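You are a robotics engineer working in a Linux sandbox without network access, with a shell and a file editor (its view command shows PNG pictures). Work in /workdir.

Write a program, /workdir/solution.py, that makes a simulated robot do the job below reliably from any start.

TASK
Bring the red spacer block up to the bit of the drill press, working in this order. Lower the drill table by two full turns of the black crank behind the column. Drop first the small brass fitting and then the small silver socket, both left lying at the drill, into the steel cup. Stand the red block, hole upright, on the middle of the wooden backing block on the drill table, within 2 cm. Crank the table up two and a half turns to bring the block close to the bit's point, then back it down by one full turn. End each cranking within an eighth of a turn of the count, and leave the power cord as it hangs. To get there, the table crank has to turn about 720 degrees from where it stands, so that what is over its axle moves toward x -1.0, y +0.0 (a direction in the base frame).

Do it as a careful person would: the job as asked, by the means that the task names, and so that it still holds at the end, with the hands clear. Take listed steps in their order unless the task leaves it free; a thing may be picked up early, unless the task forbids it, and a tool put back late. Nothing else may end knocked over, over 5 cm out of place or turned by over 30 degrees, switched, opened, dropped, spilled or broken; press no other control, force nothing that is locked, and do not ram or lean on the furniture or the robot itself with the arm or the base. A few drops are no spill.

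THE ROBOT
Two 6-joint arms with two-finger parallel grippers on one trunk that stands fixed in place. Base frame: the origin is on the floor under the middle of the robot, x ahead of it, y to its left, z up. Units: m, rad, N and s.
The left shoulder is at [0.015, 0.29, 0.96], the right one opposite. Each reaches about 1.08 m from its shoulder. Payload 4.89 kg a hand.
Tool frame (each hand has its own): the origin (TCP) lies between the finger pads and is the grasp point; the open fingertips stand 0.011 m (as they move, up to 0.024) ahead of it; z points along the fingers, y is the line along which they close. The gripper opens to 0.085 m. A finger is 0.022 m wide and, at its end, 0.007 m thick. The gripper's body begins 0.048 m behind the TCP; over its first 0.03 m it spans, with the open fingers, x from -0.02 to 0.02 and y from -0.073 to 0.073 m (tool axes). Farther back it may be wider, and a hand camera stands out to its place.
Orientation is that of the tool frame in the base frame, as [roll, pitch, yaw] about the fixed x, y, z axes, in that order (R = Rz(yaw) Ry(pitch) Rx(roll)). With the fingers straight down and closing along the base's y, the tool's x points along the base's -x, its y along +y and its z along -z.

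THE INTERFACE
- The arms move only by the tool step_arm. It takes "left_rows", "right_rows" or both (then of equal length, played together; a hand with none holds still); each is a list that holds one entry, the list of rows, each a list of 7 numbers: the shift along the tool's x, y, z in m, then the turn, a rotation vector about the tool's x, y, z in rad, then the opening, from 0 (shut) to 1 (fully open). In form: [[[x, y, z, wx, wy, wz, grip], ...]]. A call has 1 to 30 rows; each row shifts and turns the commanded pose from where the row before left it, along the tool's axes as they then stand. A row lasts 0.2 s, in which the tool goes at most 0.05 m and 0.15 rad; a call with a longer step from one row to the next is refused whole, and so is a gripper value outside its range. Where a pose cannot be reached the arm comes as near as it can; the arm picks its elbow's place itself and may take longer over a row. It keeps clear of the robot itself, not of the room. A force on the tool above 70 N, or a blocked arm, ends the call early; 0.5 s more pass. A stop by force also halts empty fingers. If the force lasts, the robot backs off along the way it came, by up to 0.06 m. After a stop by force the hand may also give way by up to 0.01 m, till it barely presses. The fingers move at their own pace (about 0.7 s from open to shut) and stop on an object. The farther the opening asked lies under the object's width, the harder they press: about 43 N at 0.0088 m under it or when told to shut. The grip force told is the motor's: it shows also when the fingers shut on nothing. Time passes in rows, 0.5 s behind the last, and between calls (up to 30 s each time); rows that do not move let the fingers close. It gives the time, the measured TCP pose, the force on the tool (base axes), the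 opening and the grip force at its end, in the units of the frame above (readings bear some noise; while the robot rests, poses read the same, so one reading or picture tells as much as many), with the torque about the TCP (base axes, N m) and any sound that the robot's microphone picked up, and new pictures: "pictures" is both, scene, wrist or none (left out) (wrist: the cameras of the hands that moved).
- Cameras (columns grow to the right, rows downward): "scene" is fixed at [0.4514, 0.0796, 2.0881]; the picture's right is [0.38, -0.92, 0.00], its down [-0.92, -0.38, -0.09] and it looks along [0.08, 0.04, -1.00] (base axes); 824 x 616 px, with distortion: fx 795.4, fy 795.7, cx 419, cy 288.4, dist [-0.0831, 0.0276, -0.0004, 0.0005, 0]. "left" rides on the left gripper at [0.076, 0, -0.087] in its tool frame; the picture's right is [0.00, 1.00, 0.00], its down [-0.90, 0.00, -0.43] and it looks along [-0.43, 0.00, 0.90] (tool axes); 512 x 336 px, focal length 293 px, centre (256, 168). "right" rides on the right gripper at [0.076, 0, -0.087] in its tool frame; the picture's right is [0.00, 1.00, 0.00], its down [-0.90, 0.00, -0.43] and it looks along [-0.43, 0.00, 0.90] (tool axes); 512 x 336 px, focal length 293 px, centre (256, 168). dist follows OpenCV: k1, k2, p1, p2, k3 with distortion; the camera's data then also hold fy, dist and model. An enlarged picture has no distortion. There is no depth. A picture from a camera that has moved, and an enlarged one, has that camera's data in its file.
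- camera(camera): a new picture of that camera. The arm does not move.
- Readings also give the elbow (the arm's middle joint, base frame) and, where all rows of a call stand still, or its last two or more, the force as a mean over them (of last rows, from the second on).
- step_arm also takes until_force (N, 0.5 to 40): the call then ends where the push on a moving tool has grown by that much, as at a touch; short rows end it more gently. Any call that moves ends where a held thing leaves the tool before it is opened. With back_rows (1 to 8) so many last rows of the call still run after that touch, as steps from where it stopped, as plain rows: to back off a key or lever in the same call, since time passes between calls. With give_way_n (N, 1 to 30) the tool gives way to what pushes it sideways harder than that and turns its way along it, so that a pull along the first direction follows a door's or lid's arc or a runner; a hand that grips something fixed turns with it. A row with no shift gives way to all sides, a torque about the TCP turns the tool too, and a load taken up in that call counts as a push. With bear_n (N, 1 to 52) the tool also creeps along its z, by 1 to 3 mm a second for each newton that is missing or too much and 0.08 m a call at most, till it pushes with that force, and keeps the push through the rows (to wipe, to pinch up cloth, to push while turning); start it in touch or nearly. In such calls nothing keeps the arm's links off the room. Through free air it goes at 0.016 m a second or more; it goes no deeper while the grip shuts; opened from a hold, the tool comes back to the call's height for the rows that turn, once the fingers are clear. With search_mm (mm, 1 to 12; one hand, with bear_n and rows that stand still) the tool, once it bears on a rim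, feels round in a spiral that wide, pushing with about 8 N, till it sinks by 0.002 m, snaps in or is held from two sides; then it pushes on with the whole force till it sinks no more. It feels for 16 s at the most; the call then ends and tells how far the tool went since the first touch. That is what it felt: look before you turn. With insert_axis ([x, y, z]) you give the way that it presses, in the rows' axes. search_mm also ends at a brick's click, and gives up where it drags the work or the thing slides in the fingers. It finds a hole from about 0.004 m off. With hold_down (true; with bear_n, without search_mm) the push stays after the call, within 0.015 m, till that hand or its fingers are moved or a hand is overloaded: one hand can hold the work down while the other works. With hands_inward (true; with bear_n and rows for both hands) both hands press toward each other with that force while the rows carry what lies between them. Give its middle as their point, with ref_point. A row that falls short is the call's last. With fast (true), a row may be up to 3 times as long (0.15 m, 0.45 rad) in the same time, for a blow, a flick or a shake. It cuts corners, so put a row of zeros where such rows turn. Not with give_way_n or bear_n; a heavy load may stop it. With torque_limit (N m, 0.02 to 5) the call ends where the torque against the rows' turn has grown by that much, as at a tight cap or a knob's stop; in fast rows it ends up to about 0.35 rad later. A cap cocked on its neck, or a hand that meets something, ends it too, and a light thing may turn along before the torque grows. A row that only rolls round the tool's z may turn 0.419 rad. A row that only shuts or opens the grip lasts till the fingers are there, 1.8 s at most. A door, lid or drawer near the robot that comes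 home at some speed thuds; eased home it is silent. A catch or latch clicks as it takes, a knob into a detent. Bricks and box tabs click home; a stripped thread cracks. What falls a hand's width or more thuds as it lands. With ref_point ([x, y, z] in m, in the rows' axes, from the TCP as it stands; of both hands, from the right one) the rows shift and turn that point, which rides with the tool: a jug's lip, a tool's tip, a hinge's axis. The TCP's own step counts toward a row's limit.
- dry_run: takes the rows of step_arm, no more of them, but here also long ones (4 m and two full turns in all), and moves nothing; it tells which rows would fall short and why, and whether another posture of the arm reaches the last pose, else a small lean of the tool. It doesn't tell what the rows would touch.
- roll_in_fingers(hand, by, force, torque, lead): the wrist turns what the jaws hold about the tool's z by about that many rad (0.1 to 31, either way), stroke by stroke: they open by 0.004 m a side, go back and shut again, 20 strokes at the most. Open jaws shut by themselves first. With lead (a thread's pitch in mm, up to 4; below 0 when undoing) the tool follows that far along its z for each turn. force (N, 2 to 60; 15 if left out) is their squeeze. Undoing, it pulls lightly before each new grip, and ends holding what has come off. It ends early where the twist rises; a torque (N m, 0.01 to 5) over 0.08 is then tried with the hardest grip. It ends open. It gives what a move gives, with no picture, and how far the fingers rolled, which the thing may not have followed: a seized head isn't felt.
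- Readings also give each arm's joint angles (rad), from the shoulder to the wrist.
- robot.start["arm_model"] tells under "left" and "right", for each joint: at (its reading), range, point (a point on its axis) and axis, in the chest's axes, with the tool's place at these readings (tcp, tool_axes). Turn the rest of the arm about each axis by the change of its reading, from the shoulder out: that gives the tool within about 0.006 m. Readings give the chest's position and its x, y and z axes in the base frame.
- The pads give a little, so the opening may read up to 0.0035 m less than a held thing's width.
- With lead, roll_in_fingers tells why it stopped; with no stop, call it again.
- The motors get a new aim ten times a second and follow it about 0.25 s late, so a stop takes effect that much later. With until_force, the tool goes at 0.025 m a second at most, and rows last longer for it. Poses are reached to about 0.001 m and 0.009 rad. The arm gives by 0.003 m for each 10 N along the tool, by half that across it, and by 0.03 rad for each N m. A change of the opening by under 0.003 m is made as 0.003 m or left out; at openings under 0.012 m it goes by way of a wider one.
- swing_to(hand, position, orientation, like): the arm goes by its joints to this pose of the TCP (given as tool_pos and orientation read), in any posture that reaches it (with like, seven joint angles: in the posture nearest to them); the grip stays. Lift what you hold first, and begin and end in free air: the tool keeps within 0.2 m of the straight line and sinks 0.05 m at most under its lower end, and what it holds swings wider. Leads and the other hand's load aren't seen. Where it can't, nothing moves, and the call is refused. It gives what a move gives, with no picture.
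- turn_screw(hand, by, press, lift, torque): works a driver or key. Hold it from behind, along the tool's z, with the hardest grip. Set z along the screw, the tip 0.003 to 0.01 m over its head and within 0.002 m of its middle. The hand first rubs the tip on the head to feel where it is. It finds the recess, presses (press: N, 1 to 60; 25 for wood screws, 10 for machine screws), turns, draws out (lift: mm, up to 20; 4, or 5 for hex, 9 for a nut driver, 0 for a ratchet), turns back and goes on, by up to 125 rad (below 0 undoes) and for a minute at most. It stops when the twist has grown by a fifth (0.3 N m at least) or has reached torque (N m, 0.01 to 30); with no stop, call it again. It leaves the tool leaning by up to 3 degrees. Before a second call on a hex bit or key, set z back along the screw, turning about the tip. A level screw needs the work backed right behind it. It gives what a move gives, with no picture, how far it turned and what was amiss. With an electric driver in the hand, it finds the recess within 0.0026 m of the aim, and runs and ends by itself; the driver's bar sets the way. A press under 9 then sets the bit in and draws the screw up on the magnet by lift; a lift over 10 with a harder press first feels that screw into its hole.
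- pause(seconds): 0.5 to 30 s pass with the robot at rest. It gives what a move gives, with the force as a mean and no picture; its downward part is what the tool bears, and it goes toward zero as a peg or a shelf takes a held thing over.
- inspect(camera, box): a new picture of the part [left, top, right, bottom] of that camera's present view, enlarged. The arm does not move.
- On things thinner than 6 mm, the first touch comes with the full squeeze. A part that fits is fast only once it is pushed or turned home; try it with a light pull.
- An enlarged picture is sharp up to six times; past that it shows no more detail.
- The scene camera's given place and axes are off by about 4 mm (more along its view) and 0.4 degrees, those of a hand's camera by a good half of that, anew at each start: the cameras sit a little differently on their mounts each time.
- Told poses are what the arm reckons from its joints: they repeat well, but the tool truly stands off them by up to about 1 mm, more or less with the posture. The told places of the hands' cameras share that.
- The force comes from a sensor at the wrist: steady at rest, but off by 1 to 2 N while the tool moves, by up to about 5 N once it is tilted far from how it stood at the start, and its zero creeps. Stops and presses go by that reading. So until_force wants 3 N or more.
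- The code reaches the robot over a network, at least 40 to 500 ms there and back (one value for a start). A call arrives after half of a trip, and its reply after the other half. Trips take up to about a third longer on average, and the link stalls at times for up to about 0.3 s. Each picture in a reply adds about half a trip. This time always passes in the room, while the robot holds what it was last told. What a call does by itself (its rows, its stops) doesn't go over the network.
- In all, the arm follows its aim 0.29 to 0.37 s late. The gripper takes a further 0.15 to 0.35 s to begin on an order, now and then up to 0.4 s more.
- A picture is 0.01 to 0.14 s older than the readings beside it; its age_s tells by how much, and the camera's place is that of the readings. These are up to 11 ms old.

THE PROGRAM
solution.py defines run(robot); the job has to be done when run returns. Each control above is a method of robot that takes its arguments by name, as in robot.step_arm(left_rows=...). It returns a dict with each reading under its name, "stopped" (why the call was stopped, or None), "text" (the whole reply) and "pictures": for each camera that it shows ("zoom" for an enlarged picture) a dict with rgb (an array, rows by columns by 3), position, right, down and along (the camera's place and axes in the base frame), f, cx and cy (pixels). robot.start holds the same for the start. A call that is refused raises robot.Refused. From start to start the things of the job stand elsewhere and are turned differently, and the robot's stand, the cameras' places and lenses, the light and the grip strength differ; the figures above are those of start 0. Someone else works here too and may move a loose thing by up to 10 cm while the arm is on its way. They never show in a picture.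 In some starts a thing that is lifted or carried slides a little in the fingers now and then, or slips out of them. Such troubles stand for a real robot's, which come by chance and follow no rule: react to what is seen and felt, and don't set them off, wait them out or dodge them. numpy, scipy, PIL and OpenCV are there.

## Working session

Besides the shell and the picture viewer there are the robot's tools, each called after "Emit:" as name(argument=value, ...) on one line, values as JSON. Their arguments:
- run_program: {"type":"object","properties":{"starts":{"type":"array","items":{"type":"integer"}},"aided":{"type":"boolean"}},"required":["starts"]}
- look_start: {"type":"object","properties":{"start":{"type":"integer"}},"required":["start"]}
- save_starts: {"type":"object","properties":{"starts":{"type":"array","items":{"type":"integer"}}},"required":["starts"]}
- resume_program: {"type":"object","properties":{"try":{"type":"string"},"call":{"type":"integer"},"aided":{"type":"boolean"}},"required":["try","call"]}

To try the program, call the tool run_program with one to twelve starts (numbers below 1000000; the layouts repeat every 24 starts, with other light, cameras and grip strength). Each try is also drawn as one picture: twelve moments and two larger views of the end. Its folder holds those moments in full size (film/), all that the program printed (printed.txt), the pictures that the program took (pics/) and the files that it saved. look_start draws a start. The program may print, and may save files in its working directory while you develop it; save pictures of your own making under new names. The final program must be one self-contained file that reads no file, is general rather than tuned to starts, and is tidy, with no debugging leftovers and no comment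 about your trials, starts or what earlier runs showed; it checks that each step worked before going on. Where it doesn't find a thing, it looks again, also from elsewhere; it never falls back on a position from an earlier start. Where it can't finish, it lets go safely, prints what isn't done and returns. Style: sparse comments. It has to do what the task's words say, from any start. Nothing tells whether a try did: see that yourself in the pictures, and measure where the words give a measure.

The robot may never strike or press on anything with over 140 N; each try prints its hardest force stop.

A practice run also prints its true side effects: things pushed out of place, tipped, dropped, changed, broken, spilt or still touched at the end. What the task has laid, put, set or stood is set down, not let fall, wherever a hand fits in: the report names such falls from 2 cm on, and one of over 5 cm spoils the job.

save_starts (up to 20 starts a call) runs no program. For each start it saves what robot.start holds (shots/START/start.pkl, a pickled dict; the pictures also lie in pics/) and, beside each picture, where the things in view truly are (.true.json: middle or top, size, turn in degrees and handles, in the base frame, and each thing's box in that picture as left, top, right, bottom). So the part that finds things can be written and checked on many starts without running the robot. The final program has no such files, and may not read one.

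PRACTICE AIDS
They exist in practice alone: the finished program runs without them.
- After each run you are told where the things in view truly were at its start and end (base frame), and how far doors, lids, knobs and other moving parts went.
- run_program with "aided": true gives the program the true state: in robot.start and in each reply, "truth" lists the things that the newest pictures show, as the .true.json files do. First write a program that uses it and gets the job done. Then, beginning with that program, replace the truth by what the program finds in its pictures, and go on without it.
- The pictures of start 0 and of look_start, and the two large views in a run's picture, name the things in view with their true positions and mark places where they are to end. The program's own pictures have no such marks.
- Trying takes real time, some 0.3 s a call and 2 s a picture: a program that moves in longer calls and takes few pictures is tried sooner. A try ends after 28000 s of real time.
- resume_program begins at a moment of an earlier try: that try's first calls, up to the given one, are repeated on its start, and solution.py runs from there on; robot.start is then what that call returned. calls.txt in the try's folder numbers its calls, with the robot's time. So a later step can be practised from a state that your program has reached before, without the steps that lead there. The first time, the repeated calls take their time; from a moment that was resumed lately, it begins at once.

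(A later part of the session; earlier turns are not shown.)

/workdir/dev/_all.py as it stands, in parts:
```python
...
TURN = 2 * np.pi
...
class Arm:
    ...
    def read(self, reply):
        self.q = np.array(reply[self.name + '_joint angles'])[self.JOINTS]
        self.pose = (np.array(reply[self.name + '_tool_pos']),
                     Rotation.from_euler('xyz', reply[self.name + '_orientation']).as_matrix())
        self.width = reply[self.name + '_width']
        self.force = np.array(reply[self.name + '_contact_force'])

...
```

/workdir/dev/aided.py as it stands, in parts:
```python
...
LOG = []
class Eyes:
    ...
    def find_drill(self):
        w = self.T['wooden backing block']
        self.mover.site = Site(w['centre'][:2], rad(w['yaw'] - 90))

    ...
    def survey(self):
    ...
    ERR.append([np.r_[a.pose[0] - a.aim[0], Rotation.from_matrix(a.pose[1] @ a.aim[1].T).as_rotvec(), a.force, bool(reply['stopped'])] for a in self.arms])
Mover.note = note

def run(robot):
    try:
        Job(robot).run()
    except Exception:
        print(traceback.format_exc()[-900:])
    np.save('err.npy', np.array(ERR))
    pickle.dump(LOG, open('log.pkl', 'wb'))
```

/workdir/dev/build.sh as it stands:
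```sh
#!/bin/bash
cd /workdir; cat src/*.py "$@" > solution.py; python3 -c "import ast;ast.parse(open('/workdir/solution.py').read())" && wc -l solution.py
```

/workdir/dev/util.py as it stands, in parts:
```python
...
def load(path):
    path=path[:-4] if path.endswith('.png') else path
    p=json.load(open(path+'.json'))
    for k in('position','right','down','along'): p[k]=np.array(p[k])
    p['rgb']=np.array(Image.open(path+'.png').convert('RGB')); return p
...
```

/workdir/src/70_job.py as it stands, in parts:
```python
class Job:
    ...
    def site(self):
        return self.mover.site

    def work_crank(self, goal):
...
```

Emit:
run_program(starts=[0,1,2,3,4,5,6,16,22,23,18,10], aided=true)

```text
start 0: the program ran to its end; ended at 580 s after 166 calls; force stops 0; side effects: none; picture: runs/007_start0/film.png
truly, at the start (base frame, m): table crank middle [0.704, 0.305, 1.013], turned to -0.0 degrees (shut -2160.0, open 720.0); brass union middle [0.72, -0.044, 1.138], turned 158.0 degrees; oil cup middle [0.772, 0.035, 1.169], turned 90.0 degrees; socket middle [0.664, -0.099, 1.145], turned -89.0 degrees; spacer block middle [0.595, -0.011, 1.106], turned 90.0 degrees; wooden backing block middle [0.72, -0.04, 1.112], turned 90.0 degrees; drill chuck middle [0.724, -0.041, 1.331], turned to 0.0 degrees (shut 0.0, open 360.0)
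truly, at the end (base frame, m): table crank middle [0.705, 0.305, 1.12], turned to -179.3 degrees (shut -2160.0, open 720.0); brass union middle [0.772, 0.049, 1.135], turned -178.0 degrees; oil cup middle [0.773, 0.04, 1.162], turned 89.0 degrees; spacer block middle [0.72, -0.041, 1.137], turned 90.0 degrees; wooden backing block middle [0.72, -0.04, 1.105], turned 90.0 degrees; drill press cord middle [0.849, 0.314, 1.048]; drill table middle [0.73, 0.062, 1.034], slid to -0.0075 (shut -0.09, open 0.03)
truly, parts that move: table crank turns from -2160 (shut) to 720 (open) degrees: -0 at the start, -718.5 to 175.8 on the way, -179.3 at the end; drill chuck turns from 0 (shut) to 360 (open) degrees: 0 at the start, 0 to 0 on the way, 0 at the end; drill table slides from -90 (shut) to 30 (open) mm: -0 at the start, -29.9 to 7.3 on the way, -7.5 at the end
fitting right [338.  39.   0.] 0.015 0.015
  moved oil cup [0.001 0.005 0.   ] 0 confirm cup 2
socket right [ 0. 39.  0.] 0.0241 0.0241
block right [360.  40.   0.] 0.0399 0.0399
set down 0.00837478531162894

start 1: the program ran to its end; ended at 22 s after 6 calls; force stops 0; side effects: none; picture: runs/007_start1/film.png
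truly, at the start (base frame, m): table crank middle [0.654, 0.305, 1.013], turned to -0.0 degrees (shut -2160.0, open 720.0); brass union middle [0.675, -0.105, 1.138], turned -173.0 degrees; oil cup middle [0.722, 0.035, 1.169], turned 90.0 degrees; socket middle [0.602, -0.006, 1.145], turned -10.0 degrees; spacer block middle [0.545, -0.011, 1.106], turned 90.0 degrees; wooden backing block middle [0.67, -0.04, 1.112], turned 90.0 degrees; drill chuck middle [0.674, -0.041, 1.331], turned to 0.0 degrees (shut 0.0, open 360.0)
truly, at the end (base frame, m): table crank middle [0.654, 0.305, 1.013], turned to -0.0 degrees (shut -2160.0, open 720.0); brass union middle [0.675, -0.105, 1.138], turned -173.0 degrees; oil cup middle [0.722, 0.035, 1.169], turned 90.0 degrees; socket middle [0.602, -0.006, 1.145], turned -10.0 degrees; spacer block middle [0.545, -0.011, 1.106], turned 90.0 degrees; wooden backing block middle [0.67, -0.04, 1.112], turned 90.0 degrees; drill chuck middle [0.674, -0.041, 1.331], turned to 0.0 degrees (shut 0.0, open 360.0); drill table middle [0.68, 0.062, 1.041], slid to -0.0 (shut -0.09, open 0.03)
truly, parts that move: table crank turns from -2160 (shut) to 720 (open) degrees: -0 at the start, -0 to -0 on the way, -0 at the end; drill chuck turns from 0 (shut) to 360 (open) degrees: 0 at the start, 0 to 0 on the way, 0 at the end; drill table slides from -90 (shut) to 30 (open) mm: -0 at the start, -0 to -0 on the way, -0 at the end
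Traceback (most recent call last):
  File "solution.py", line 1046, in run
    Job(robot).run()
    ~~~~~~~~~~~~~~^^
  File "solution.py", line 951, in run
    self.eyes.survey()
    ~~~~~~~~~~~~~~~~^^
  File "solution.py", line 1019, in survey
    m.reach(hand, p[0], a[0])
    ~~~~~~~^^^^^^^^^^^^^^^^^^
  File "solution.py", line 580, in reach
    self.travel(arm, hand.joints(position[None], axes[None])[0])
    ~~~~~~~~~~~^^^^^^^^^^^^^^^^^^^^^^^^^^^^^^^^^^^^^^^^^^^^^^^^^
  File "solution.py", line 558, in travel
    self.play(arm, *arm.forward(np.array(rows[:-1]))[:2])
    ~~~~~~~~~^^^^^^^^^^^^^^^^^^^^^^^^^^^^^^^^^^^^^^^^^^^^
  File "solution.py", line 504, in play
    raise Blocked(f'the {arm.name} arm fell short')
<run_path>.Blocked: the left arm fell short

start 2: the program ran to its end; ended at 462 s after 137 calls; force stops 1, the hardest at 72 N; side effects: table crank is still touched; picture: runs/007_start2/film.png
truly, at the start (base frame, m): table crank middle [0.804, 0.305, 1.013], turned to -0.0 degrees (shut -2160.0, open 720.0); brass union middle [0.793, -0.033, 1.138], turned -11.0 degrees; oil cup middle [0.872, 0.035, 1.169], turned 90.0 degrees; socket middle [0.807, 0.01, 1.145], turned 92.0 degrees; spacer block middle [0.695, -0.011, 1.106], turned 90.0 degrees; wooden backing block middle [0.82, -0.04, 1.112], turned 90.0 degrees
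truly, at the end (base frame, m): table crank middle [0.748, 0.305, 1.044], turned to -284.5 degrees (shut -2160.0, open 720.0); brass union middle [0.864, 0.037, 1.13], turned -103.0 degrees; oil cup middle [0.873, 0.035, 1.157], turned 90.0 degrees; socket middle [0.884, 0.033, 1.137], turned 69.0 degrees; spacer block middle [0.821, -0.038, 1.132], turned 91.0 degrees; wooden backing block middle [0.82, -0.04, 1.101], turned 90.0 degrees; drill press cord middle [0.949, 0.314, 1.048]; drill table middle [0.83, 0.062, 1.029], slid to -0.0119 (shut -0.09, open 0.03)
truly, parts that move: table crank turns from -2160 (shut) to 720 (open) degrees: -0 at the start, -719.6 to -0 on the way, -284.5 at the end; drill chuck turns from 0 (shut) to 360 (open) degrees: 0 at the start, 0 to 0 on the way, 0 at the end; drill quill slides from 0 (shut) to 90 (open) mm: -0 at the start, -0 to -0 on the way, -0 at the end; drill table slides from -90 (shut) to 30 (open) mm: -0 at the start, -30 to -0 on the way, -11.9 at the end
fitting right [ 79.  39. 180.] 0.044 0.044
socket right [ 0. 32.  0.] 0.0237 0.0237
block right [360.  40.   0.] 0.04 0.04
set down 0.007574785311628807
Traceback (most recent call last):
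  File "solution.py", line 1046, in run
    Job(robot).run()
    ~~~~~~~~~~~~~~^^
  File "solution.py", line 962, in run
    self.work_crank(self.site.crank + 2.5 * TURN)
    ~~~~~~~~~~~~~~~^^^^^^^^^^^^^^^^^^^^^^^^^^^^^^
  File "solution.py", line 890, in work_crank
    mover.play(arm, site.to_base(position), site.axes @ axes, openings)
    ~~~~~~~~~~^^^^^^^^^^^^^^^^^^^^^^^^^^^^^^^^^^^^^^^^^^^^^^^^^^^^^^^^^
  File "solution.py", line 501, in play
    raise Blocked(self.reply['stopped'])
<run_path>.Blocked: stopped in row 18 (left hand): the force on the tool passed its limit at 72 N (the readings are from after the stop); the commanded pose is now the measured one

start 3: the program ran to its end; ended at 206 s after 54 calls; force stops 0; side effects: none; picture: runs/007_start3/film.png
truly, at the start (base frame, m): table crank middle [0.804, 0.355, 1.013], turned to -0.0 degrees (shut -2160.0, open 720.0); brass union middle [0.853, -0.01, 1.138], turned -2.0 degrees; oil cup middle [0.857, 0.061, 1.169], turned 61.0 degrees; socket middle [0.8, -0.017, 1.145], turned -10.0 degrees; spacer block middle [0.695, 0.039, 1.106], turned 90.0 degrees; wooden backing block middle [0.82, 0.01, 1.112], turned 90.0 degrees
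truly, at the end (base frame, m): table crank middle [0.802, 0.355, 0.983], turned to -718.1 degrees (shut -2160.0, open 720.0); brass union middle [0.853, -0.009, 1.108], turned -1.0 degrees; oil cup middle [0.857, 0.061, 1.139], turned 61.0 degrees; socket middle [0.8, -0.017, 1.116], turned -10.0 degrees; spacer block middle [0.695, 0.039, 1.076], turned 90.0 degrees; wooden backing block middle [0.82, 0.01, 1.083], turned 90.0 degrees; drill table middle [0.83, 0.112, 1.011], slid to -0.0299 (shut -0.09, open 0.03); drill chuck middle [0.824, 0.009, 1.331], turned to 0.0 degrees (shut 0.0, open 360.0); drill press cord middle [0.949, 0.364, 1.048]
truly, parts that move: table crank turns from -2160 (shut) to 720 (open) degrees: -0 at the start, -718.1 to -0 on the way, -718.1 at the end; drill chuck turns from 0 (shut) to 360 (open) degrees: 0 at the start, 0 to 0 on the way, 0 at the end; drill table slides from -90 (shut) to 30 (open) mm: -0 at the start, -29.9 to -0 on the way, -29.9 at the end; drill feed handle turns from 0 (shut) to 150 (open) degrees: -0 at the start, -0 to -0 on the way, -0 at the end
~~~^^
  File "solution.py", line 958, in run
    self.drop_in_cup(name)
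    ~~~~~~~~~~~~~~~~^^^^^^
  File "solution.py", line 913, in drop_in_cup
    pick, route, state = self.take(name, find_drop)
                         ~~~~~~~~~^^^^^^^^^^^^^^^^^
  File "solution.py", line 906, in take
    mover.slide(arm, [pick.state, *route])
    ~~~~~~~~~~~^^^^^^^^^^^^^^^^^^^^^^^^^^^
  File "solution.py", line 521, in slide
    self.glide(arm, *poses_of(dense), pace=pace, **options)
    ~~~~~~~~~~^^^^^^^^^^^^^^^^^^^^^^^^^^^^^^^^^^^^^^^^^^^^^
  File "solution.py", line 515, in glide
    self.play(arm, *map(np.array, zip(*poses)), **options)
    ~~~~~~~~~^^^^^^^^^^^^^^^^^^^^^^^^^^^^^^^^^^^^^^^^^^^^^
  File "solution.py", line 501, in play
    raise Blocked(self.reply['stopped'])
<run_path>.Blocked: stopped in row 3 (left hand): the held thing left the tool; the commanded pose is now the measured one

start 4: the program ran to its end; ended at 40 s after 11 calls; force stops 0; side effects: none; picture: runs/007_start4/film.png
truly, at the start (base frame, m): table crank middle [0.754, 0.305, 1.013], turned to -0.0 degrees (shut -2160.0, open 720.0); brass union middle [0.78, -0.056, 1.138], turned 54.0 degrees; oil cup middle [0.797, 0.026, 1.169], turned 85.0 degrees; socket middle [0.72, -0.036, 1.145], turned -2.0 degrees; spacer block middle [0.645, -0.011, 1.106], turned 90.0 degrees; wooden backing block middle [0.77, -0.04, 1.112], turned 90.0 degrees; drill chuck middle [0.774, -0.041, 1.331], turned to 0.0 degrees (shut 0.0, open 360.0)
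truly, at the end (base frame, m): table crank middle [0.754, 0.305, 1.013], turned to -0.0 degrees (shut -2160.0, open 720.0); brass union middle [0.78, -0.056, 1.138], turned 54.0 degrees; oil cup middle [0.797, 0.026, 1.169], turned 85.0 degrees; socket middle [0.72, -0.036, 1.145], turned -2.0 degrees; spacer block middle [0.645, -0.011, 1.106], turned 90.0 degrees; wooden backing block middle [0.77, -0.04, 1.112], turned 90.0 degrees; drill chuck middle [0.774, -0.041, 1.331], turned to 0.0 degrees (shut 0.0, open 360.0); drill table middle [0.78, 0.062, 1.041], slid to -0.0 (shut -0.09, open 0.03)
truly, parts that move: table crank turns from -2160 (shut) to 720 (open) degrees: -0 at the start, -0 to -0 on the way, -0 at the end; drill chuck turns from 0 (shut) to 360 (open) degrees: 0 at the start, 0 to 0 on the way, 0 at the end; drill table slides from -90 (shut) to 30 (open) mm: -0 at the start, -0 to -0 on the way, -0 at the end
Traceback (most recent call last):
  File "solution.py", line 1046, in run
    Job(robot).run()
    ~~~~~~~~~~~~~~^^
  File "solution.py", line 951, in run
    self.eyes.survey()
    ~~~~~~~~~~~~~~~~^^
  File "solution.py", line 1019, in survey
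    m.reach(hand, p[0], a[0])
    ~~~~~~~^^^^^^^^^^^^^^^^^^
  File "solution.py", line 580, in reach
    self.travel(arm, hand.joints(position[None], axes[None])[0])
    ~~~~~~~~~~~^^^^^^^^^^^^^^^^^^^^^^^^^^^^^^^^^^^^^^^^^^^^^^^^^
  File "solution.py", line 558, in travel
    self.play(arm, *arm.forward(np.array(rows[:-1]))[:2])
    ~~~~~~~~~^^^^^^^^^^^^^^^^^^^^^^^^^^^^^^^^^^^^^^^^^^^^
  File "solution.py", line 504, in play
    raise Blocked(f'the {arm.name} arm fell short')
<run_path>.Blocked: the right arm fell short

start 5: the program ran to its end; ended at 199 s after 45 calls; force stops 0; side effects: none; picture: runs/007_start5/film.png
truly, at the start (base frame, m): table crank middle [0.754, 0.405, 1.013], turned to -0.0 degrees (shut -2160.0, open 720.0); brass union middle [0.841, 0.05, 1.138], turned -89.0 degrees; oil cup middle [0.822, 0.135, 1.169], turned 90.0 degrees; socket middle [0.703, 0.109, 1.145], turned -106.0 degrees; spacer block middle [0.645, 0.089, 1.106], turned 90.0 degrees; wooden backing block middle [0.77, 0.06, 1.112], turned 90.0 degrees; drill chuck middle [0.774, 0.059, 1.331], turned to 0.0 degrees (shut 0.0, open 360.0)
truly, at the end (base frame, m): table crank middle [0.751, 0.405, 0.983], turned to -717.4 degrees (shut -2160.0, open 720.0); brass union middle [0.841, 0.05, 1.108], turned -89.0 degrees; oil cup middle [0.822, 0.135, 1.139], turned 90.0 degrees; socket middle [0.703, 0.109, 1.116], turned -106.0 degrees; spacer block middle [0.645, 0.089, 1.076], turned 90.0 degrees; wooden backing block middle [0.77, 0.06, 1.083], turned 90.0 degrees; drill chuck middle [0.774, 0.059, 1.331], turned to 0.0 degrees (shut 0.0, open 360.0); drill table middle [0.78, 0.162, 1.011], slid to -0.0299 (shut -0.09,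 open 0.03); drill feed handle middle [0.914, 0.1, 1.44], turned to -0.0 degrees (shut 0.0, open 150.0); drill press cord middle [0.899, 0.414, 1.048]
truly, parts that move: table crank turns from -2160 (shut) to 720 (open) degrees: -0 at the start, -717.4 to -0 on the way, -717.4 at the end; drill chuck turns from 0 (shut) to 360 (open) degrees: 0 at the start, 0 to 0 on the way, 0 at the end; drill table slides from -90 (shut) to 30 (open) mm: -0 at the start, -29.9 to -0 on the way, -29.9 at the end; drill feed handle turns from 0 (shut) to 150 (open) degrees: -0 at the start, -0 to -0 on the way, -0 at the end
6, in run
    Job(robot).run()
    ~~~~~~~~~~~~~~^^
  File "solution.py", line 958, in run
    self.drop_in_cup(name)
    ~~~~~~~~~~~~~~~~^^^^^^
  File "solution.py", line 913, in drop_in_cup
    pick, route, state = self.take(name, find_drop)
                         ~~~~~~~~~^^^^^^^^^^^^^^^^^
  File "solution.py", line 902, in take
    mover.reach(pick.hand, position[0], axes[0])
    ~~~~~~~~~~~^^^^^^^^^^^^^^^^^^^^^^^^^^^^^^^^^
  File "solution.py", line 580, in reach
    self.travel(arm, hand.joints(position[None], axes[None])[0])
    ~~~~~~~~~~~^^^^^^^^^^^^^^^^^^^^^^^^^^^^^^^^^^^^^^^^^^^^^^^^^
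  File "solution.py", line 558, in travel
    self.play(arm, *arm.forward(np.array(rows[:-1]))[:2])
    ~~~~~~~~~^^^^^^^^^^^^^^^^^^^^^^^^^^^^^^^^^^^^^^^^^^^^
  File "solution.py", line 504, in play
    raise Blocked(f'the {arm.name} arm fell short')
<run_path>.Blocked: the right arm fell short

start 6: the program ran to its end; ended at 206 s after 48 calls; force stops 0; side effects: none; picture: runs/007_start6/film.png
truly, at the start (base frame, m): table crank middle [0.704, 0.355, 1.013], turned to -0.0 degrees (shut -2160.0, open 720.0); brass union middle [0.713, -0.045, 1.138], turned 37.0 degrees; oil cup middle [0.739, 0.062, 1.169], turned 103.0 degrees; socket middle [0.665, 0.03, 1.145], turned -180.0 degrees; spacer block middle [0.595, 0.039, 1.106], turned 90.0 degrees; wooden backing block middle [0.72, 0.01, 1.112], turned 90.0 degrees; drill chuck middle [0.724, 0.009, 1.331], turned to 0.0 degrees (shut 0.0, open 360.0)
truly, at the end (base frame, m): table crank middle [0.702, 0.355, 0.983], turned to -718.6 degrees (shut -2160.0, open 720.0); brass union middle [0.713, -0.045, 1.108], turned 37.0 degrees; oil cup middle [0.739, 0.062, 1.139], turned 103.0 degrees; socket middle [0.665, 0.03, 1.116], turned -180.0 degrees; spacer block middle [0.595, 0.039, 1.076], turned 90.0 degrees; wooden backing block middle [0.72, 0.01, 1.083], turned 90.0 degrees
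truly, parts that move: table crank turns from -2160 (shut) to 720 (open) degrees: -0 at the start, -718.6 to -0 on the way, -718.6 at the end; drill chuck turns from 0 (shut) to 360 (open) degrees: 0 at the start, 0 to 0 on the way, 0 at the end; drill table slides from -90 (shut) to 30 (open) mm: -0 at the start, -29.9 to -0 on the way, -29.9 at the end
le "solution.py", line 902, in take
    mover.reach(pick.hand, position[0], axes[0])
    ~~~~~~~~~~~^^^^^^^^^^^^^^^^^^^^^^^^^^^^^^^^^
  File "solution.py", line 576, in reach
    self.park(self.other(arm))
    ~~~~~~~~~^^^^^^^^^^^^^^^^^
  File "solution.py", line 569, in park
    self.travel(arm, q[np.argmax(10 * np.minimum(hand.room_at(q), 0.04) + 0.5 * np.minimum(away, 0.45)
    ~~~~~~~~~~~^^^^^^^^^^^^^^^^^^^^^^^^^^^^^^^^^^^^^^^^^^^^^^^^^^^^^^^^^^^^^^^^^^^^^^^^^^^^^^^^^^^^^^^
                                 - 0.03 * np.abs(q[:, 0]))])
                                 ^^^^^^^^^^^^^^^^^^^^^^^^^^^
  File "solution.py", line 558, in travel
    self.play(arm, *arm.forward(np.array(rows[:-1]))[:2])
    ~~~~~~~~~^^^^^^^^^^^^^^^^^^^^^^^^^^^^^^^^^^^^^^^^^^^^
  File "solution.py", line 504, in play
    raise Blocked(f'the {arm.name} arm fell short')
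<run_path>.Blocked: the right arm fell short

start 16: the program ran to its end; ended at 207 s after 52 calls; force stops 0; side effects: none; picture: runs/007_start16/film.png
truly, at the start (base frame, m): table crank middle [0.247, 1.173, 1.013], turned to -0.0 degrees (shut -2160.0, open 720.0); brass union middle [0.554, 0.968, 1.138], turned -61.0 degrees; oil cup middle [0.485, 1.022, 1.169], turned -119.0 degrees; socket middle [0.457, 0.89, 1.145], turned 173.0 degrees; spacer block middle [0.393, 0.872, 1.106], turned 135.0 degrees; wooden backing block middle [0.502, 0.94, 1.112], turned 135.0 degrees
truly, at the end (base frame, m): table crank middle [0.244, 1.171, 0.983], turned to -716.6 degrees (shut -2160.0, open 720.0); brass union middle [0.554, 0.968, 1.108], turned -61.0 degrees; oil cup middle [0.485, 1.022, 1.139], turned -119.0 degrees; socket middle [0.457, 0.89, 1.116], turned 173.0 degrees; spacer block middle [0.393, 0.872, 1.076], turned 135.0 degrees; wooden backing block middle [0.502, 0.94, 1.083], turned 135.0 degrees; drill chuck middle [0.506, 0.943, 1.331], turned to 0.0 degrees (shut 0.0, open 360.0); drill table middle [0.437, 1.019, 1.011], slid to -0.0299 (shut -0.09, open 0.03); drill quill middle [0.521, 0.947, 1.441], slid to -0.0 (shut 0.0, open 0.09); drill feed handle middle [0.575, 1.07, 1.44], turned to -0.0 degrees (shut 0.0, open 150.0); drill press cord middle [0.343, 1.282, 1.048]
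truly, parts that move: table crank turns from -2160 (shut) to 720 (open) degrees: -0 at the start, -716.6 to -0 on the way, -716.6 at the end; drill chuck turns from 0 (shut) to 360 (open) degrees: 0 at the start, 0 to 0 on the way, 0 at the end; drill quill slides from 0 (shut) to 90 (open) mm: -0 at the start, -0 to -0 on the way, -0 at the end; drill feed handle turns from 0 (shut) to 150 (open) degrees: -0 at the start, -0 to -0 on the way, -0 at the end; drill table slides from -90 (shut) to 30 (open) mm: -0 at the start, -29.9 to -0 on the way, -29.9 at the end
Traceback (most recent call last):
  File "solution.py", line 1046, in run
    Job(robot).run()
    ~~~~~~~~~~~~~~^^
  File "solution.py", line 953, in run
    self.eyes.survey()
    ~~~~~~~~~~~~~~~~^^
  File "solution.py", line 1019, in survey
    m.reach(hand, p[0], a[0])
    ~~~~~~~^^^^^^^^^^^^^^^^^^
  File "solution.py", line 580, in reach
    self.travel(arm, hand.joints(position[None], axes[None])[0])
    ~~~~~~~~~~~^^^^^^^^^^^^^^^^^^^^^^^^^^^^^^^^^^^^^^^^^^^^^^^^^
  File "solution.py", line 558, in travel
    self.play(arm, *arm.forward(np.array(rows[:-1]))[:2])
    ~~~~~~~~~^^^^^^^^^^^^^^^^^^^^^^^^^^^^^^^^^^^^^^^^^^^^
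  File "solution.py", line 504, in play
    raise Blocked(f'the {arm.name} arm fell short')
<run_path>.Blocked: the left arm fell short

start 22: the program ran to its end; ended at 534 s after 158 calls; force stops 1, the hardest at 72 N; side effects: oil cup was pushed out of place; table crank is still touched; table crank does not stay where it was left; picture: runs/007_start22/film.png
truly, at the start (base frame, m): table crank middle [0.804, 0.305, 1.013], turned to -0.0 degrees (shut -2160.0, open 720.0); brass union middle [0.877, 0.046, 1.138], turned 158.0 degrees; oil cup middle [0.836, -0.056, 1.169], turned -119.0 degrees; socket middle [0.752, -0.108, 1.145], turned -110.0 degrees; spacer block middle [0.695, -0.011, 1.106], turned 90.0 degrees; wooden backing block middle [0.82, -0.04, 1.112], turned 90.0 degrees
truly, at the end (base frame, m): table crank middle [0.748, 0.305, 1.045], turned to -283.3 degrees (shut -2160.0, open 720.0); brass union middle [0.866, -0.085, 1.13], turned -140.0 degrees; oil cup middle [0.86, -0.078, 1.157], turned -119.0 degrees; spacer block middle [0.814, -0.034, 1.132], turned 45.0 degrees; wooden backing block middle [0.82, -0.04, 1.101], turned 90.0 degrees; drill press cord middle [0.949, 0.314, 1.048]; drill table middle [0.83, 0.062, 1.029], slid to -0.0118 (shut -0.09, open 0.03)
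truly, parts that move: table crank turns from -2160 (shut) to 720 (open) degrees: -0 at the start, -720.4 to -0 on the way, -283.3 at the end; drill chuck turns from 0 (shut) to 360 (open) degrees: 0 at the start, 0 to 0 on the way, 0 at the end; drill table slides from -90 (shut) to 30 (open) mm: -0 at the start, -30 to -0 on the way, -11.8 at the end
cup width 0.0668 [-1.8  0.6 -0.9]
  moved oil cup [ 0.025 -0.022  0.004] 0 confirm cup 2
fitting right [358.  46. 180.] 0.0156 0.0156
socket right [45. 25.  0.] 0.0236 0.0236
block right [360.  40.   0.] 0.0399 0.0399
set down 0.008874785311628886
Traceback (most recent call last):
  File "solution.py", line 1046, in run
    Job(robot).run()
    ~~~~~~~~~~~~~~^^
  File "solution.py", line 962, in run
    self.work_crank(self.site.crank + 2.5 * TURN)
    ~~~~~~~~~~~~~~~^^^^^^^^^^^^^^^^^^^^^^^^^^^^^^
  File "solution.py", line 890, in work_crank
    mover.play(arm, site.to_base(position), site.axes @ axes, openings)
    ~~~~~~~~~~^^^^^^^^^^^^^^^^^^^^^^^^^^^^^^^^^^^^^^^^^^^^^^^^^^^^^^^^^
  File "solution.py", line 501, in play
    raise Blocked(self.reply['stopped'])
<run_path>.Blocked: stopped in row 18 (left hand): the force on the tool passed its limit at 72 N (the readings are from after the stop); the commanded pose is now the measured one

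start 23: the program ran to its end; ended at 438 s after 134 calls; force stops 1, the hardest at 70 N; side effects: none; picture: runs/007_start23/film.png
truly, at the start (base frame, m): table crank middle [0.714, -0.282, 1.013], turned to -0.0 degrees (shut -2160.0, open 720.0); brass union middle [0.478, -0.522, 1.138], turned 17.0 degrees; oil cup middle [0.571, -0.521, 1.169], turned 45.0 degrees; socket middle [0.434, -0.556, 1.145], turned 104.0 degrees; spacer block middle [0.413, -0.429, 1.106], turned 45.0 degrees; wooden backing block middle [0.481, -0.538, 1.112], turned 45.0 degrees; drill chuck middle [0.483, -0.541, 1.331], turned to 0.0 degrees (shut 0.0, open 360.0)
truly, at the end (base frame, m): table crank middle [0.754, -0.322, 1.06], turned to -459.2 degrees (shut -2160.0, open 720.0); brass union middle [0.565, -0.514, 1.124], turned 34.0 degrees; oil cup middle [0.57, -0.522, 1.15], turned 45.0 degrees; socket middle [0.579, -0.528, 1.132], turned 74.0 degrees; spacer block middle [0.482, -0.537, 1.125], turned 46.0 degrees; wooden backing block middle [0.481, -0.538, 1.093], turned 45.0 degrees; drill press cord middle [0.822, -0.379, 1.048]; drill table middle [0.559, -0.472, 1.022], slid to -0.0191 (shut -0.09, open 0.03); drill press plug middle [1.027, -0.245, 0.728], turned -45.0 degrees
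truly, parts that move: table crank turns from -2160 (shut) to 720 (open) degrees: -0 at the start, -717.6 to -0 on the way, -459.2 at the end; drill chuck turns from 0 (shut) to 360 (open) degrees: 0 at the start, 0 to 0 on the way, 0 at the end; drill table slides from -90 (shut) to 30 (open) mm: -0 at the start, -29.9 to -0 on the way, -19.1 at the end
fitting right [325.  32.   0.] 0.0452 0.0445
socket right [  0.  46. 180.] 0.0239 0.0239
block right [360.  40.   0.] 0.0399 0.0399
set down 0.006374785311628939
Traceback (most recent call last):
  File "solution.py", line 1046, in run
    Job(robot).run()
    ~~~~~~~~~~~~~~^^
  File "solution.py", line 962, in run
    self.work_crank(self.site.crank + 2.5 * TURN)
    ~~~~~~~~~~~~~~~^^^^^^^^^^^^^^^^^^^^^^^^^^^^^^
  File "solution.py", line 890, in work_crank
    mover.play(arm, site.to_base(position), site.axes @ axes, openings)
    ~~~~~~~~~~^^^^^^^^^^^^^^^^^^^^^^^^^^^^^^^^^^^^^^^^^^^^^^^^^^^^^^^^^
  File "solution.py", line 501, in play
    raise Blocked(self.reply['stopped'])
<run_path>.Blocked: stopped in row 12 (left hand): the force on the tool passed its limit at 70 N (the readings are from after the stop); the commanded pose is now the measured one

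start 18: the program ran to its end; ended at 20 s after 6 calls; force stops 0; side effects: none; picture: runs/007_start18/film.png
truly, at the start (base frame, m): table crank middle [0.654, 0.305, 1.013], turned to -0.0 degrees (shut -2160.0, open 720.0); brass union middle [0.617, -0.072, 1.138], turned 33.0 degrees; oil cup middle [0.711, -0.09, 1.169], turned -66.0 degrees; socket middle [0.636, -0.117, 1.145], turned 25.0 degrees; spacer block middle [0.545, -0.011, 1.106], turned 90.0 degrees; wooden backing block middle [0.67, -0.04, 1.112], turned 90.0 degrees; drill chuck middle [0.674, -0.041, 1.331], turned to 0.0 degrees (shut 0.0, open 360.0)
truly, at the end (base frame, m): table crank middle [0.654, 0.305, 1.013], turned to -0.0 degrees (shut -2160.0, open 720.0); brass union middle [0.617, -0.072, 1.138], turned 33.0 degrees; oil cup middle [0.711, -0.09, 1.169], turned -66.0 degrees; socket middle [0.636, -0.117, 1.145], turned 25.0 degrees; spacer block middle [0.545, -0.011, 1.106], turned 90.0 degrees; wooden backing block middle [0.67, -0.04, 1.112], turned 90.0 degrees; drill chuck middle [0.674, -0.041, 1.331], turned to 0.0 degrees (shut 0.0, open 360.0); drill table middle [0.68, 0.062, 1.041], slid to -0.0 (shut -0.09, open 0.03)
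truly, parts that move: table crank turns from -2160 (shut) to 720 (open) degrees: -0 at the start, -0 to -0 on the way, -0 at the end; drill chuck turns from 0 (shut) to 360 (open) degrees: 0 at the start, 0 to 0 on the way, 0 at the end; drill table slides from -90 (shut) to 30 (open) mm: -0 at the start, -0 to -0 on the way, -0 at the end
Traceback (most recent call last):
  File "solution.py", line 1046, in run
    Job(robot).run()
    ~~~~~~~~~~~~~~^^
  File "solution.py", line 951, in run
    self.eyes.survey()
    ~~~~~~~~~~~~~~~~^^
  File "solution.py", line 1019, in survey
    m.reach(hand, p[0], a[0])
    ~~~~~~~^^^^^^^^^^^^^^^^^^
  File "solution.py", line 580, in reach
    self.travel(arm, hand.joints(position[None], axes[None])[0])
    ~~~~~~~~~~~^^^^^^^^^^^^^^^^^^^^^^^^^^^^^^^^^^^^^^^^^^^^^^^^^
  File "solution.py", line 558, in travel
    self.play(arm, *arm.forward(np.array(rows[:-1]))[:2])
    ~~~~~~~~~^^^^^^^^^^^^^^^^^^^^^^^^^^^^^^^^^^^^^^^^^^^^
  File "solution.py", line 504, in play
    raise Blocked(f'the {arm.name} arm fell short')
<run_path>.Blocked: the left arm fell short

start 10: the program ran to its end; ended at 454 s after 120 calls; force stops 0; side effects: none; picture: runs/007_start10/film.png
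truly, at the start (base frame, m): table crank middle [0.704, 0.305, 1.013], turned to -0.0 degrees (shut -2160.0, open 720.0); brass union middle [0.69, -0.029, 1.138], turned -121.0 degrees; oil cup middle [0.769, -0.01, 1.169], turned -95.0 degrees; socket middle [0.735, -0.089, 1.145], turned 59.0 degrees; spacer block middle [0.595, -0.011, 1.106], turned 90.0 degrees; wooden backing block middle [0.72, -0.04, 1.112], turned 90.0 degrees; drill chuck middle [0.724, -0.041, 1.331], turned to 0.0 degrees (shut 0.0, open 360.0); drill quill middle [0.738, -0.049, 1.441], slid to -0.0 (shut 0.0, open 0.09)
truly, at the end (base frame, m): table crank middle [0.703, 0.305, 0.983], turned to -718.6 degrees (shut -2160.0, open 720.0); brass union middle [0.769, -0.009, 1.112], turned -136.0 degrees; oil cup middle [0.769, -0.01, 1.139], turned -95.0 degrees; socket middle [0.777, -0.019, 1.13], turned 25.0 degrees; spacer block middle [0.715, -0.046, 1.114], turned 120.0 degrees; wooden backing block middle [0.72, -0.04, 1.083], turned 90.0 degrees; drill chuck middle [0.724, -0.041, 1.331], turned to 0.0 degrees (shut 0.0, open 360.0); drill quill middle [0.738, -0.049, 1.441], slid to -0.0 (shut 0.0, open 0.09); drill table middle [0.73, 0.062, 1.011], slid to -0.0299 (shut -0.09, open 0.03); drill press cord middle [0.849, 0.314, 1.048]
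truly, parts that move: table crank turns from -2160 (shut) to 720 (open) degrees: -0 at the start, -718.6 to -0 on the way, -718.6 at the end; drill chuck turns from 0 (shut) to 360 (open) degrees: 0 at the start, 0 to 0 on the way, 0 at the end; drill quill slides from 0 (shut) to 90 (open) mm: -0 at the start, -0 to -0 on the way, -0 at the end; drill table slides from -90 (shut) to 30 (open) mm: -0 at the start, -29.9 to -0 on the way, -29.9 at the end
fitting right [-31.  32.   0.] 0.044 0.044
socket right [ 0. 32.  0.] 0.0208 0.0208
block left [360.  40.   0.] 0.04 0.04
set down 0.0015747853116288013
survey()
    ~~~~~~~~~~~~~~~~^^
  File "solution.py", line 1019, in survey
    m.reach(hand, p[0], a[0])
    ~~~~~~~^^^^^^^^^^^^^^^^^^
  File "solution.py", line 576, in reach
    self.park(self.other(arm))
    ~~~~~~~~~^^^^^^^^^^^^^^^^^
  File "solution.py", line 569, in park
    self.travel(arm, q[np.argmax(10 * np.minimum(hand.room_at(q), 0.04) + 0.5 * np.minimum(away, 0.45)
    ~~~~~~~~~~~^^^^^^^^^^^^^^^^^^^^^^^^^^^^^^^^^^^^^^^^^^^^^^^^^^^^^^^^^^^^^^^^^^^^^^^^^^^^^^^^^^^^^^^
                                 - 0.03 * np.abs(q[:, 0]))])
                                 ^^^^^^^^^^^^^^^^^^^^^^^^^^^
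  File "solution.py", line 558, in travel
    self.play(arm, *arm.forward(np.array(rows[:-1]))[:2])
    ~~~~~~~~~^^^^^^^^^^^^^^^^^^^^^^^^^^^^^^^^^^^^^^^^^^^^
  File "solution.py", line 504, in play
    raise Blocked(f'the {arm.name} arm fell short')
<run_path>.Blocked: the left arm fell short
```

```bash
cd /workdir; for s in 1 4 5 6 16 10; do echo == $s; tail -n 2 runs/007_start$s/calls.txt | cut -c1-420; done; python3 - <<'E'
import numpy as np
np.set_printoptions(precision=1,suppress=True,linewidth=170)
for s in (1,4,5,6,16,18,10):
    E=np.load(f'runs/007_start{s}/err.npy'); print(s,(E[-1,:,:6]*1000).ravel())
E=np.load('runs/007_start2/err.npy'); print(len(E))
for e in E[-14:,0]: print(e[:6]*1000,e[6:])
E
```

```text
== 1
5 19.6 s step_arm
6 21.5 s step_arm
== 4
10 37.1 s step_arm
11 39.6 s step_arm
== 5
44 195.0 s step_arm
45 198.4 s step_arm
== 6
47 175.7 s inspect
48 205.9 s step_arm
== 16
51 203.5 s inspect
52 206.5 s step_arm
== 10
119 450.5 s camera
120 453.5 s step_arm
1 [  9.3  14.4   6.7 -38.9   2.8  31.4  -0.1  -0.1  -0.4   2.9  -0.7  -2.6]
4 [   0.1   -0.1   -0.4    2.2   -2.8    1.4   -2.5  -45.7    8.8 -143.6   96.3  -10.4]
5 [ -2.   -1.5   4.2  -1.3   0.9  -3.6   8.1  -0.6 -17.3  22.4  44.1  49.6]
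6 [ -0.1  -0.8   6.6   2.2   2.1   1.4  24.1 -24.6  -4.6  25.7  46.4  43. ]
16 [ -7.3  -8.5 -10.8 -39.7 -17.1  11.5  -0.4   0.1   0.3  -1.4  -2.7  -0.6]
18 [ 2.2 29.1  7.  -0.1 31.6 42.6 -0.5 -0.4 -0.   1.7 -1.1  0.4]
10 [  289.3  -393.7    23.6  1177.7  -202.  -1532.4    -0.5     0.9     0.1     1.6    -2.     -4.6]
106
[-0.7 -0.7  6.8  3.3 -2.3  2.3] [ 2.3  0.1 -2.6  0. ]
[-0.6 -0.4  6.7  3.3 -2.3  2.3] [ 2.7  0.3 -2.7  0. ]
[-0.3 -1.   6.7  3.3 -2.3  0.3] [ 1.5 -0.3 -2.6  0. ]
[-0.9 -0.7 -0.3  1.3  9.2  2.1] [ -0.7   0.2 -11.6   0. ]
[-1.4 -0.4  1.7 -0.5 10.5  2. ] [-0.8  0.2 -9.2  0. ]
[-0.7 -1.   5.7 -1.  -3.6  4.4] [ 2.3 -0.2 -2.4  0. ]
[-2.6 -0.6  1.5  0.8 12.3 -5. ] [-1.6 -0.2 -7.5  0. ]
[-3.  -0.9 -0.4  0.5 10.3 -2. ] [ -3.6  -0.5 -11.7   0. ]
[-2.8 -0.6  4.2  0.7  0.2  3.3] [-0.4  0.6 -3.1  0. ]
[ 0.6 -0.9 11.7 -1.5 -6.6 -1.6] [13.   0.6 11.   0. ]
[-3.  -0.8  5.   3.7 -0.4  3.3] [ 2.1  0.1 -2.3  0. ]
[-3.6 -0.3  1.3  2.5  4.9  0.2] [-0.4  1.7 -7.5  0. ]
[-9.  -0.3 -6.1 -5.7 39.8  4.2] [-15.6  -0.1 -24.6   0. ]
[-26.   -0.6  -4.7  -8.5  79.7  16.7] [ 1.9  0.1 -1.2  1. ]
```

```bash
cd /workdir; python3 - <<'E'
import numpy as np
np.set_printoptions(precision=0,suppress=True,linewidth=200)
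for s in (2,0,6,10):
    E=np.load(f'runs/007_start{s}/err.npy')
    for a in (0,1):
        print(s,a,' '.join('%d'%round(x) for x in np.linalg.norm(E[:,a,:3],axis=1)*1000))
E
```

```text
2 0 0 0 1 68 1 1 1 1 1 86 1 1 1 1 1 1 1 4 3 2 2 1 4 3 4 8 6 6 4 6 6 6 6 189 6 6 6 6 6 6 6 6 6 6 6 6 6 6 6 6 7 6 6 6 6 6 6 6 6 6 6 6 6 6 6 6 6 6 6 6 6 7 6 6 6 6 6 6 6 6 6 6 6 6 6 6 6 7 7 7 7 166 7 7 7 1 2 6 3 3 5 12 6 4 11 26
2 1 0 1 0 0 0 0 86 1 1 1 1 1 1 1 1 0 1 0 0 0 0 0 0 1 1 0 1 0 1 0 0 0 0 0 0 0 1 0 0 86 1 0 1 1 1 46 1 1 1 0 35 1 1 1 1 1 86 1 1 1 1 1 1 0 0 0 220 1 1 2 1 1 85 2 2 2 2 2 2 11 0 1 77 1 1 3 3 3 87 1 3 3 3 3 3 3 3 3 3 3 3 3 3 3 3 3
0 0 2 1 1 117 1 1 1 1 1 53 1 1 1 2 0 1 1 3 3 3 2 1 3 4 4 6 6 6 5 6 6 6 6 460 7 7 7 6 6 6 6 6 6 6 6 6 6 6 6 6 6 6 6 6 7 7 7 7 7 7 7 7 7 7 7 7 7 7 7 7 5 6 6 6 6 6 6 6 6 6 6 6 6 6 6 6 5 6 6 6 6 28 6 6 6 1 2 3 2 3 5 9 6 3 8 6 4 5 7 8 6 6 9 9 7 7 7 7 7 8 8 7 8 6 7 8 8 9 9 8 9 9
0 1 0 0 1 1 1 1 135 1 1 1 1 1 1 1 1 1 1 1 1 0 0 0 1 1 1 0 0 0 1 0 0 0 0 0 0 1 1 1 1 140 1 1 1 0 0 1 0 0 1 118 0 0 1 1 1 140 0 0 0 0 0 1 1 1 0 180 43 0 0 1 1 1 140 0 0 1 1 1 0 10 0 1 109 0 0 1 1 1 141 0 1 0 0 0 0 1 1 1 1 1 0 0 0 1 1 0 1 1 0 0 0 1 1 1 1 0 0 0 0 0 0 0 0 1 1 0 1 1 0 0 0 0
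6 0 1 1 1 1 0 0 36 0 0 0 1 1 2 1 5 3 2 2 2 3 4 3 7 6 6 4 6 6 7 7 154 7 7 7 7 7 7
6 1 0 1 147 1 6 13 13 13 13 13 13 13 13 13 13 13 13 13 13 13 13 13 13 13 13 13 13 13 13 13 13 13 9 102 6 13 35
10 0 1 1 1 135 0 1 1 1 1 72 1 1 1 1 1 1 1 4 3 2 2 2 4 4 4 7 6 6 4 6 6 7 6 458 47 6 6 6 6 6 6 6 6 6 6 6 6 6 6 6 6 6 6 6 6 6 5 5 5 5 5 5 5 5 5 5 5 5 5 5 5 5 6 6 6 6 6 6 6 6 6 7 16 0 0 1 1 1 1 1 489
10 1 0 1 1 1 1 1 134 0 1 1 1 1 1 1 1 1 1 1 1 1 1 1 1 1 1 1 1 1 1 1 1 1 1 1 1 1 1 1 1 1 139 1 1 0 0 0 1 0 0 1 291 114 1 1 1 1 1 140 0 0 1 0 1 35 0 1 0 0 127 0 0 1 0 0 141 1 1 1 1 1 1 1 1 1 1 1 1 0 1 1 1
```

```bash
cd /workdir; python3 - <<'E'
p='dev/aided.py'; s=open(p).read()
s=s.replace("Mover.note = note","    TEXT.append((dict((k, v) for k, v in reply.items() if k not in ('pictures', 'truth')), [a.aim for a in self.arms]))\nTEXT = []\nMover.note = note")
s=s.replace("    pickle.dump(LOG","    pickle.dump(TEXT, open('text.pkl', 'wb'))\n    pickle.dump(LOG")
s=s.replace("print(traceback.format_exc()[-900:])","print(' | '.join(l.strip()[-60:] for l in traceback.format_exc().splitlines() if 'File' in l)[-200:], traceback.format_exc().splitlines()[-1][:200])")
open(p,'w').write(s)
E
cat > dev/x.py <<'E'


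def short(self):
    self.eyes.find_drill()
    self.eyes.survey()
    self.work_crank(self.site.crank - 0.7 * TURN)
Job.run = short
E
dev/build.sh dev/aided.py dev/x.py
```

```text
1060 solution.py
```

Emit:
run_program(starts=[4,6], aided=true)

```text
start 4: the program ran to its end; ended at 40 s after 11 calls; force stops 0; side effects: none; picture: runs/008_start4/film.png
truly, at the start (base frame, m): table crank middle [0.754, 0.305, 1.013], turned to -0.0 degrees (shut -2160.0, open 720.0); brass union middle [0.78, -0.056, 1.138], turned 54.0 degrees; oil cup middle [0.797, 0.026, 1.169], turned 85.0 degrees; socket middle [0.72, -0.036, 1.145], turned -2.0 degrees; spacer block middle [0.645, -0.011, 1.106], turned 90.0 degrees; wooden backing block middle [0.77, -0.04, 1.112], turned 90.0 degrees; drill chuck middle [0.774, -0.041, 1.331], turned to 0.0 degrees (shut 0.0, open 360.0)
truly, at the end (base frame, m): table crank middle [0.754, 0.305, 1.013], turned to -0.0 degrees (shut -2160.0, open 720.0); brass union middle [0.78, -0.056, 1.138], turned 54.0 degrees; oil cup middle [0.797, 0.026, 1.169], turned 85.0 degrees; socket middle [0.72, -0.036, 1.145], turned -2.0 degrees; spacer block middle [0.645, -0.011, 1.106], turned 90.0 degrees; wooden backing block middle [0.77, -0.04, 1.112], turned 90.0 degrees; drill chuck middle [0.774, -0.041, 1.331], turned to 0.0 degrees (shut 0.0, open 360.0); drill table middle [0.78, 0.062, 1.041], slid to -0.0 (shut -0.09, open 0.03)
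truly, parts that move: table crank turns from -2160 (shut) to 720 (open) degrees: -0 at the start, -0 to -0 on the way, -0 at the end; drill chuck turns from 0 (shut) to 360 (open) degrees: 0 at the start, 0 to 0 on the way, 0 at the end; drill table slides from -90 (shut) to 30 (open) mm: -0 at the start, -0 to -0 on the way, -0 at the end
"solution.py", line 1058, in short | File "solution.py", line 1019, in survey | File "solution.py", line 580, in reach | File "solution.py", line 558, in travel | File "solution.py", line 504, in play <run_path>.Blocked: the right arm fell short

start 6: the program ran to its end; ended at 82 s after 25 calls; force stops 0; side effects: none; picture: runs/008_start6/film.png
truly, at the start (base frame, m): table crank middle [0.704, 0.355, 1.013], turned to -0.0 degrees (shut -2160.0, open 720.0); brass union middle [0.713, -0.045, 1.138], turned 37.0 degrees; oil cup middle [0.739, 0.062, 1.169], turned 103.0 degrees; socket middle [0.665, 0.03, 1.145], turned -180.0 degrees; spacer block middle [0.595, 0.039, 1.106], turned 90.0 degrees; wooden backing block middle [0.72, 0.01, 1.112], turned 90.0 degrees; drill chuck middle [0.724, 0.009, 1.331], turned to 0.0 degrees (shut 0.0, open 360.0)
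truly, at the end (base frame, m): table crank middle [0.65, 0.355, 1.079], turned to -249.9 degrees (shut -2160.0, open 720.0); brass union middle [0.713, -0.045, 1.128], turned 37.0 degrees; oil cup middle [0.739, 0.062, 1.159], turned 103.0 degrees; socket middle [0.665, 0.03, 1.135], turned -180.0 degrees; spacer block middle [0.595, 0.039, 1.096], turned 90.0 degrees; wooden backing block middle [0.72, 0.01, 1.102], turned 90.0 degrees; drill press cord middle [0.849, 0.364, 1.048]; drill table middle [0.73, 0.112, 1.031], slid to -0.0104 (shut -0.09, open 0.03)
truly, parts that move: table crank turns from -2160 (shut) to 720 (open) degrees: -0 at the start, -249.9 to -0 on the way, -249.9 at the end; drill chuck turns from 0 (shut) to 360 (open) degrees: 0 at the start, 0 to 0 on the way, 0 at the end; drill table slides from -90 (shut) to 30 (open) mm: -0 at the start, -10.4 to -0 on the way, -10.4 at the end
```

```bash
cd /workdir; python3 - <<'E'
import numpy as np,pickle,glob
np.set_printoptions(precision=1,suppress=True,linewidth=200)
for s in (4,6):
    d=sorted(glob.glob(f'runs/*_start{s}'))[-1]; T=pickle.load(open(d+'/text.pkl','rb'))
    for k,(r,aims) in enumerate(T):
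        e=[(np.array(r[n+'_tool_pos'])-a[0])*1000 for n,a in zip(('left','right'),aims)]
        t=r['text']; print(s,k,*e,t[:t.find('clock')][:330].replace('\n',' '))
print(T[-3][0]['text'])
E
```

```text
4 0 [0.  0.2 0.2] [-0.1  0.   0.1] 
4 1 [0.1 0.1 0.2] [-0.6 -0.7 -0.3] 
4 2 [0.1 0.2 0.2] [-0.7  0.4  0.4] 
4 3 [25.3 94.7 33.6] [-0.3  0.3  0.5] 
4 4 [0.4 0.5 0.4] [-0.3  0.3  0.5] 
4 5 [54.1  6.3  4.1] [-0.3  0.3  0.5] 
4 6 [-0.2 -0.2 -0.6] [-0.2  0.3  0.5] 
4 7 [ 0.   0.1 -0.2] [  -8.6 -178.1   25.7] 
4 8 [ 0.   0.1 -0.2] [ -2.2 -45.2   8.5] 
6 0 [-0.1  0.1  0.5] [ 0.  -0.1  0. ] 
6 1 [ 0.2 -0.9 -0.2] [-0.6 -0.6 -0.2] 
6 2 [ 0.1 -0.8 -0.1] [ 72.2 -77.8 100.8] 
6 3 [ 0.2 -0.8 -0.2] [-0.5 -0.3 -0.1] 
6 4 [ 0.1 -0.5 -0.2] [ 1.5 -5.4 -1.9] 
6 5 [ 0.1 -0.6 -0.2] [ 8.7 -9.6 -2.7] 
6 6 [-12.5  29.3  16.8] [ 8.9 -9.6 -2.8] 
6 7 [ 0.1 -0.4  0.3] [ 8.8 -9.6 -2.8] 
6 8 [ 0.1 -0.1 -0. ] [ 8.9 -9.6 -2.8] 
6 9 [-0.  -0.4 -0.6] [ 8.9 -9.6 -2.8] 
6 10 [ 0.3 -0.3 -0.7] [ 8.9 -9.6 -2.8] 
6 11 [-0.4 -0.1 -0.6] [ 8.8 -9.6 -2.8] 
6 12 [-2.2 -0.1 -0.7] [ 8.7 -9.6 -2.8] 
6 13 [-0.6 -0.1  0.1] [ 8.9 -9.6 -2.8] 
6 14 [ 1.1 -0.4  5.4] [ 8.9 -9.7 -2.9] 
6 15 [-1.  -0.1  1.7] [ 8.7 -9.7 -2.8] 
6 16 [-0.9 -0.3  0.8] [ 8.9 -9.6 -2.8] 
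6 17 [-1.  -0.3  0.9] [ 8.8 -9.6 -2.8] 
6 18 [-1.2 -0.8 -0.1] [ 8.8 -9.6 -2.8] 
6 19 [-1.1 -0.8  0. ] [ 8.9 -9.6 -2.8] 
clock: 77.8
left_tool_pos: [0.6221, 0.3976, 1.086]
left_orientation: [1.754, 0.035, 1.4]
left_contact_force: [-1.0, 1.0, 0.0]
left_mean force: [-1.06, 0.93, 0.03]
left_ft_torque: [0.03, -0.02, -0.1]
left_width: 0.05
left_gripper_force: 0.1
left_joint angles: [-0.478, 0.208, 0.0, 2.429, 3.978, 0.929, -1.676]
left_elbow: [0.1411, 0.4539, 1.3758]
right_tool_pos: [0.3134, -0.3312, 1.2553]
right_orientation: [3.117, 0.009, -1.772]
right_contact_force: [-0.5, 0.0, 0.1]
right_mean force: [-0.31, -0.07, 0.05]
right_ft_torque: [0.0, -0.07, -0.01]
right_width: 0.0852
right_gripper_force: 0.0
right_joint angles: [-0.195, -0.529, 0.0, 1.642, 1.089, 1.56, -1.566]
right_elbow: [-0.149, -0.3719, 1.3269]
left joints allow a turn about the tool's z of: [1.396, -4.712]
chest position: [-0.0001, -0.0001, 0.96]
chest axes: [[1.0, 0.0, 0.0], [0.0, 1.0, 0.0], [0.0, 0.0, 1.0]]
```

```bash
cd /workdir; cat > dev/x.py <<'E'


class Spy:
    def __init__(self, robot): self.r = robot; self.n = 0
    def __getattr__(self, k): return getattr(self.r, k)
    def step_arm(self, **kw):
        rows = {k: v for k, v in kw.items() if k.endswith('rows')}
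        t = self.r.dry_run(**rows)['text']
        open('dry.txt', 'a').write(f'{self.n} {list(rows)} {len(list(rows.values())[0][0])}: {t}\n')
        self.n += 1
        return self.r.step_arm(**kw)


def short(self):
    self.mover.robot = Spy(self.mover.robot)
    self.eyes.find_drill()
    self.eyes.survey()
    self.work_crank(self.site.crank - 2 * TURN)
Job.run = short
E
dev/build.sh dev/aided.py dev/x.py
```

```text
1072 solution.py
```

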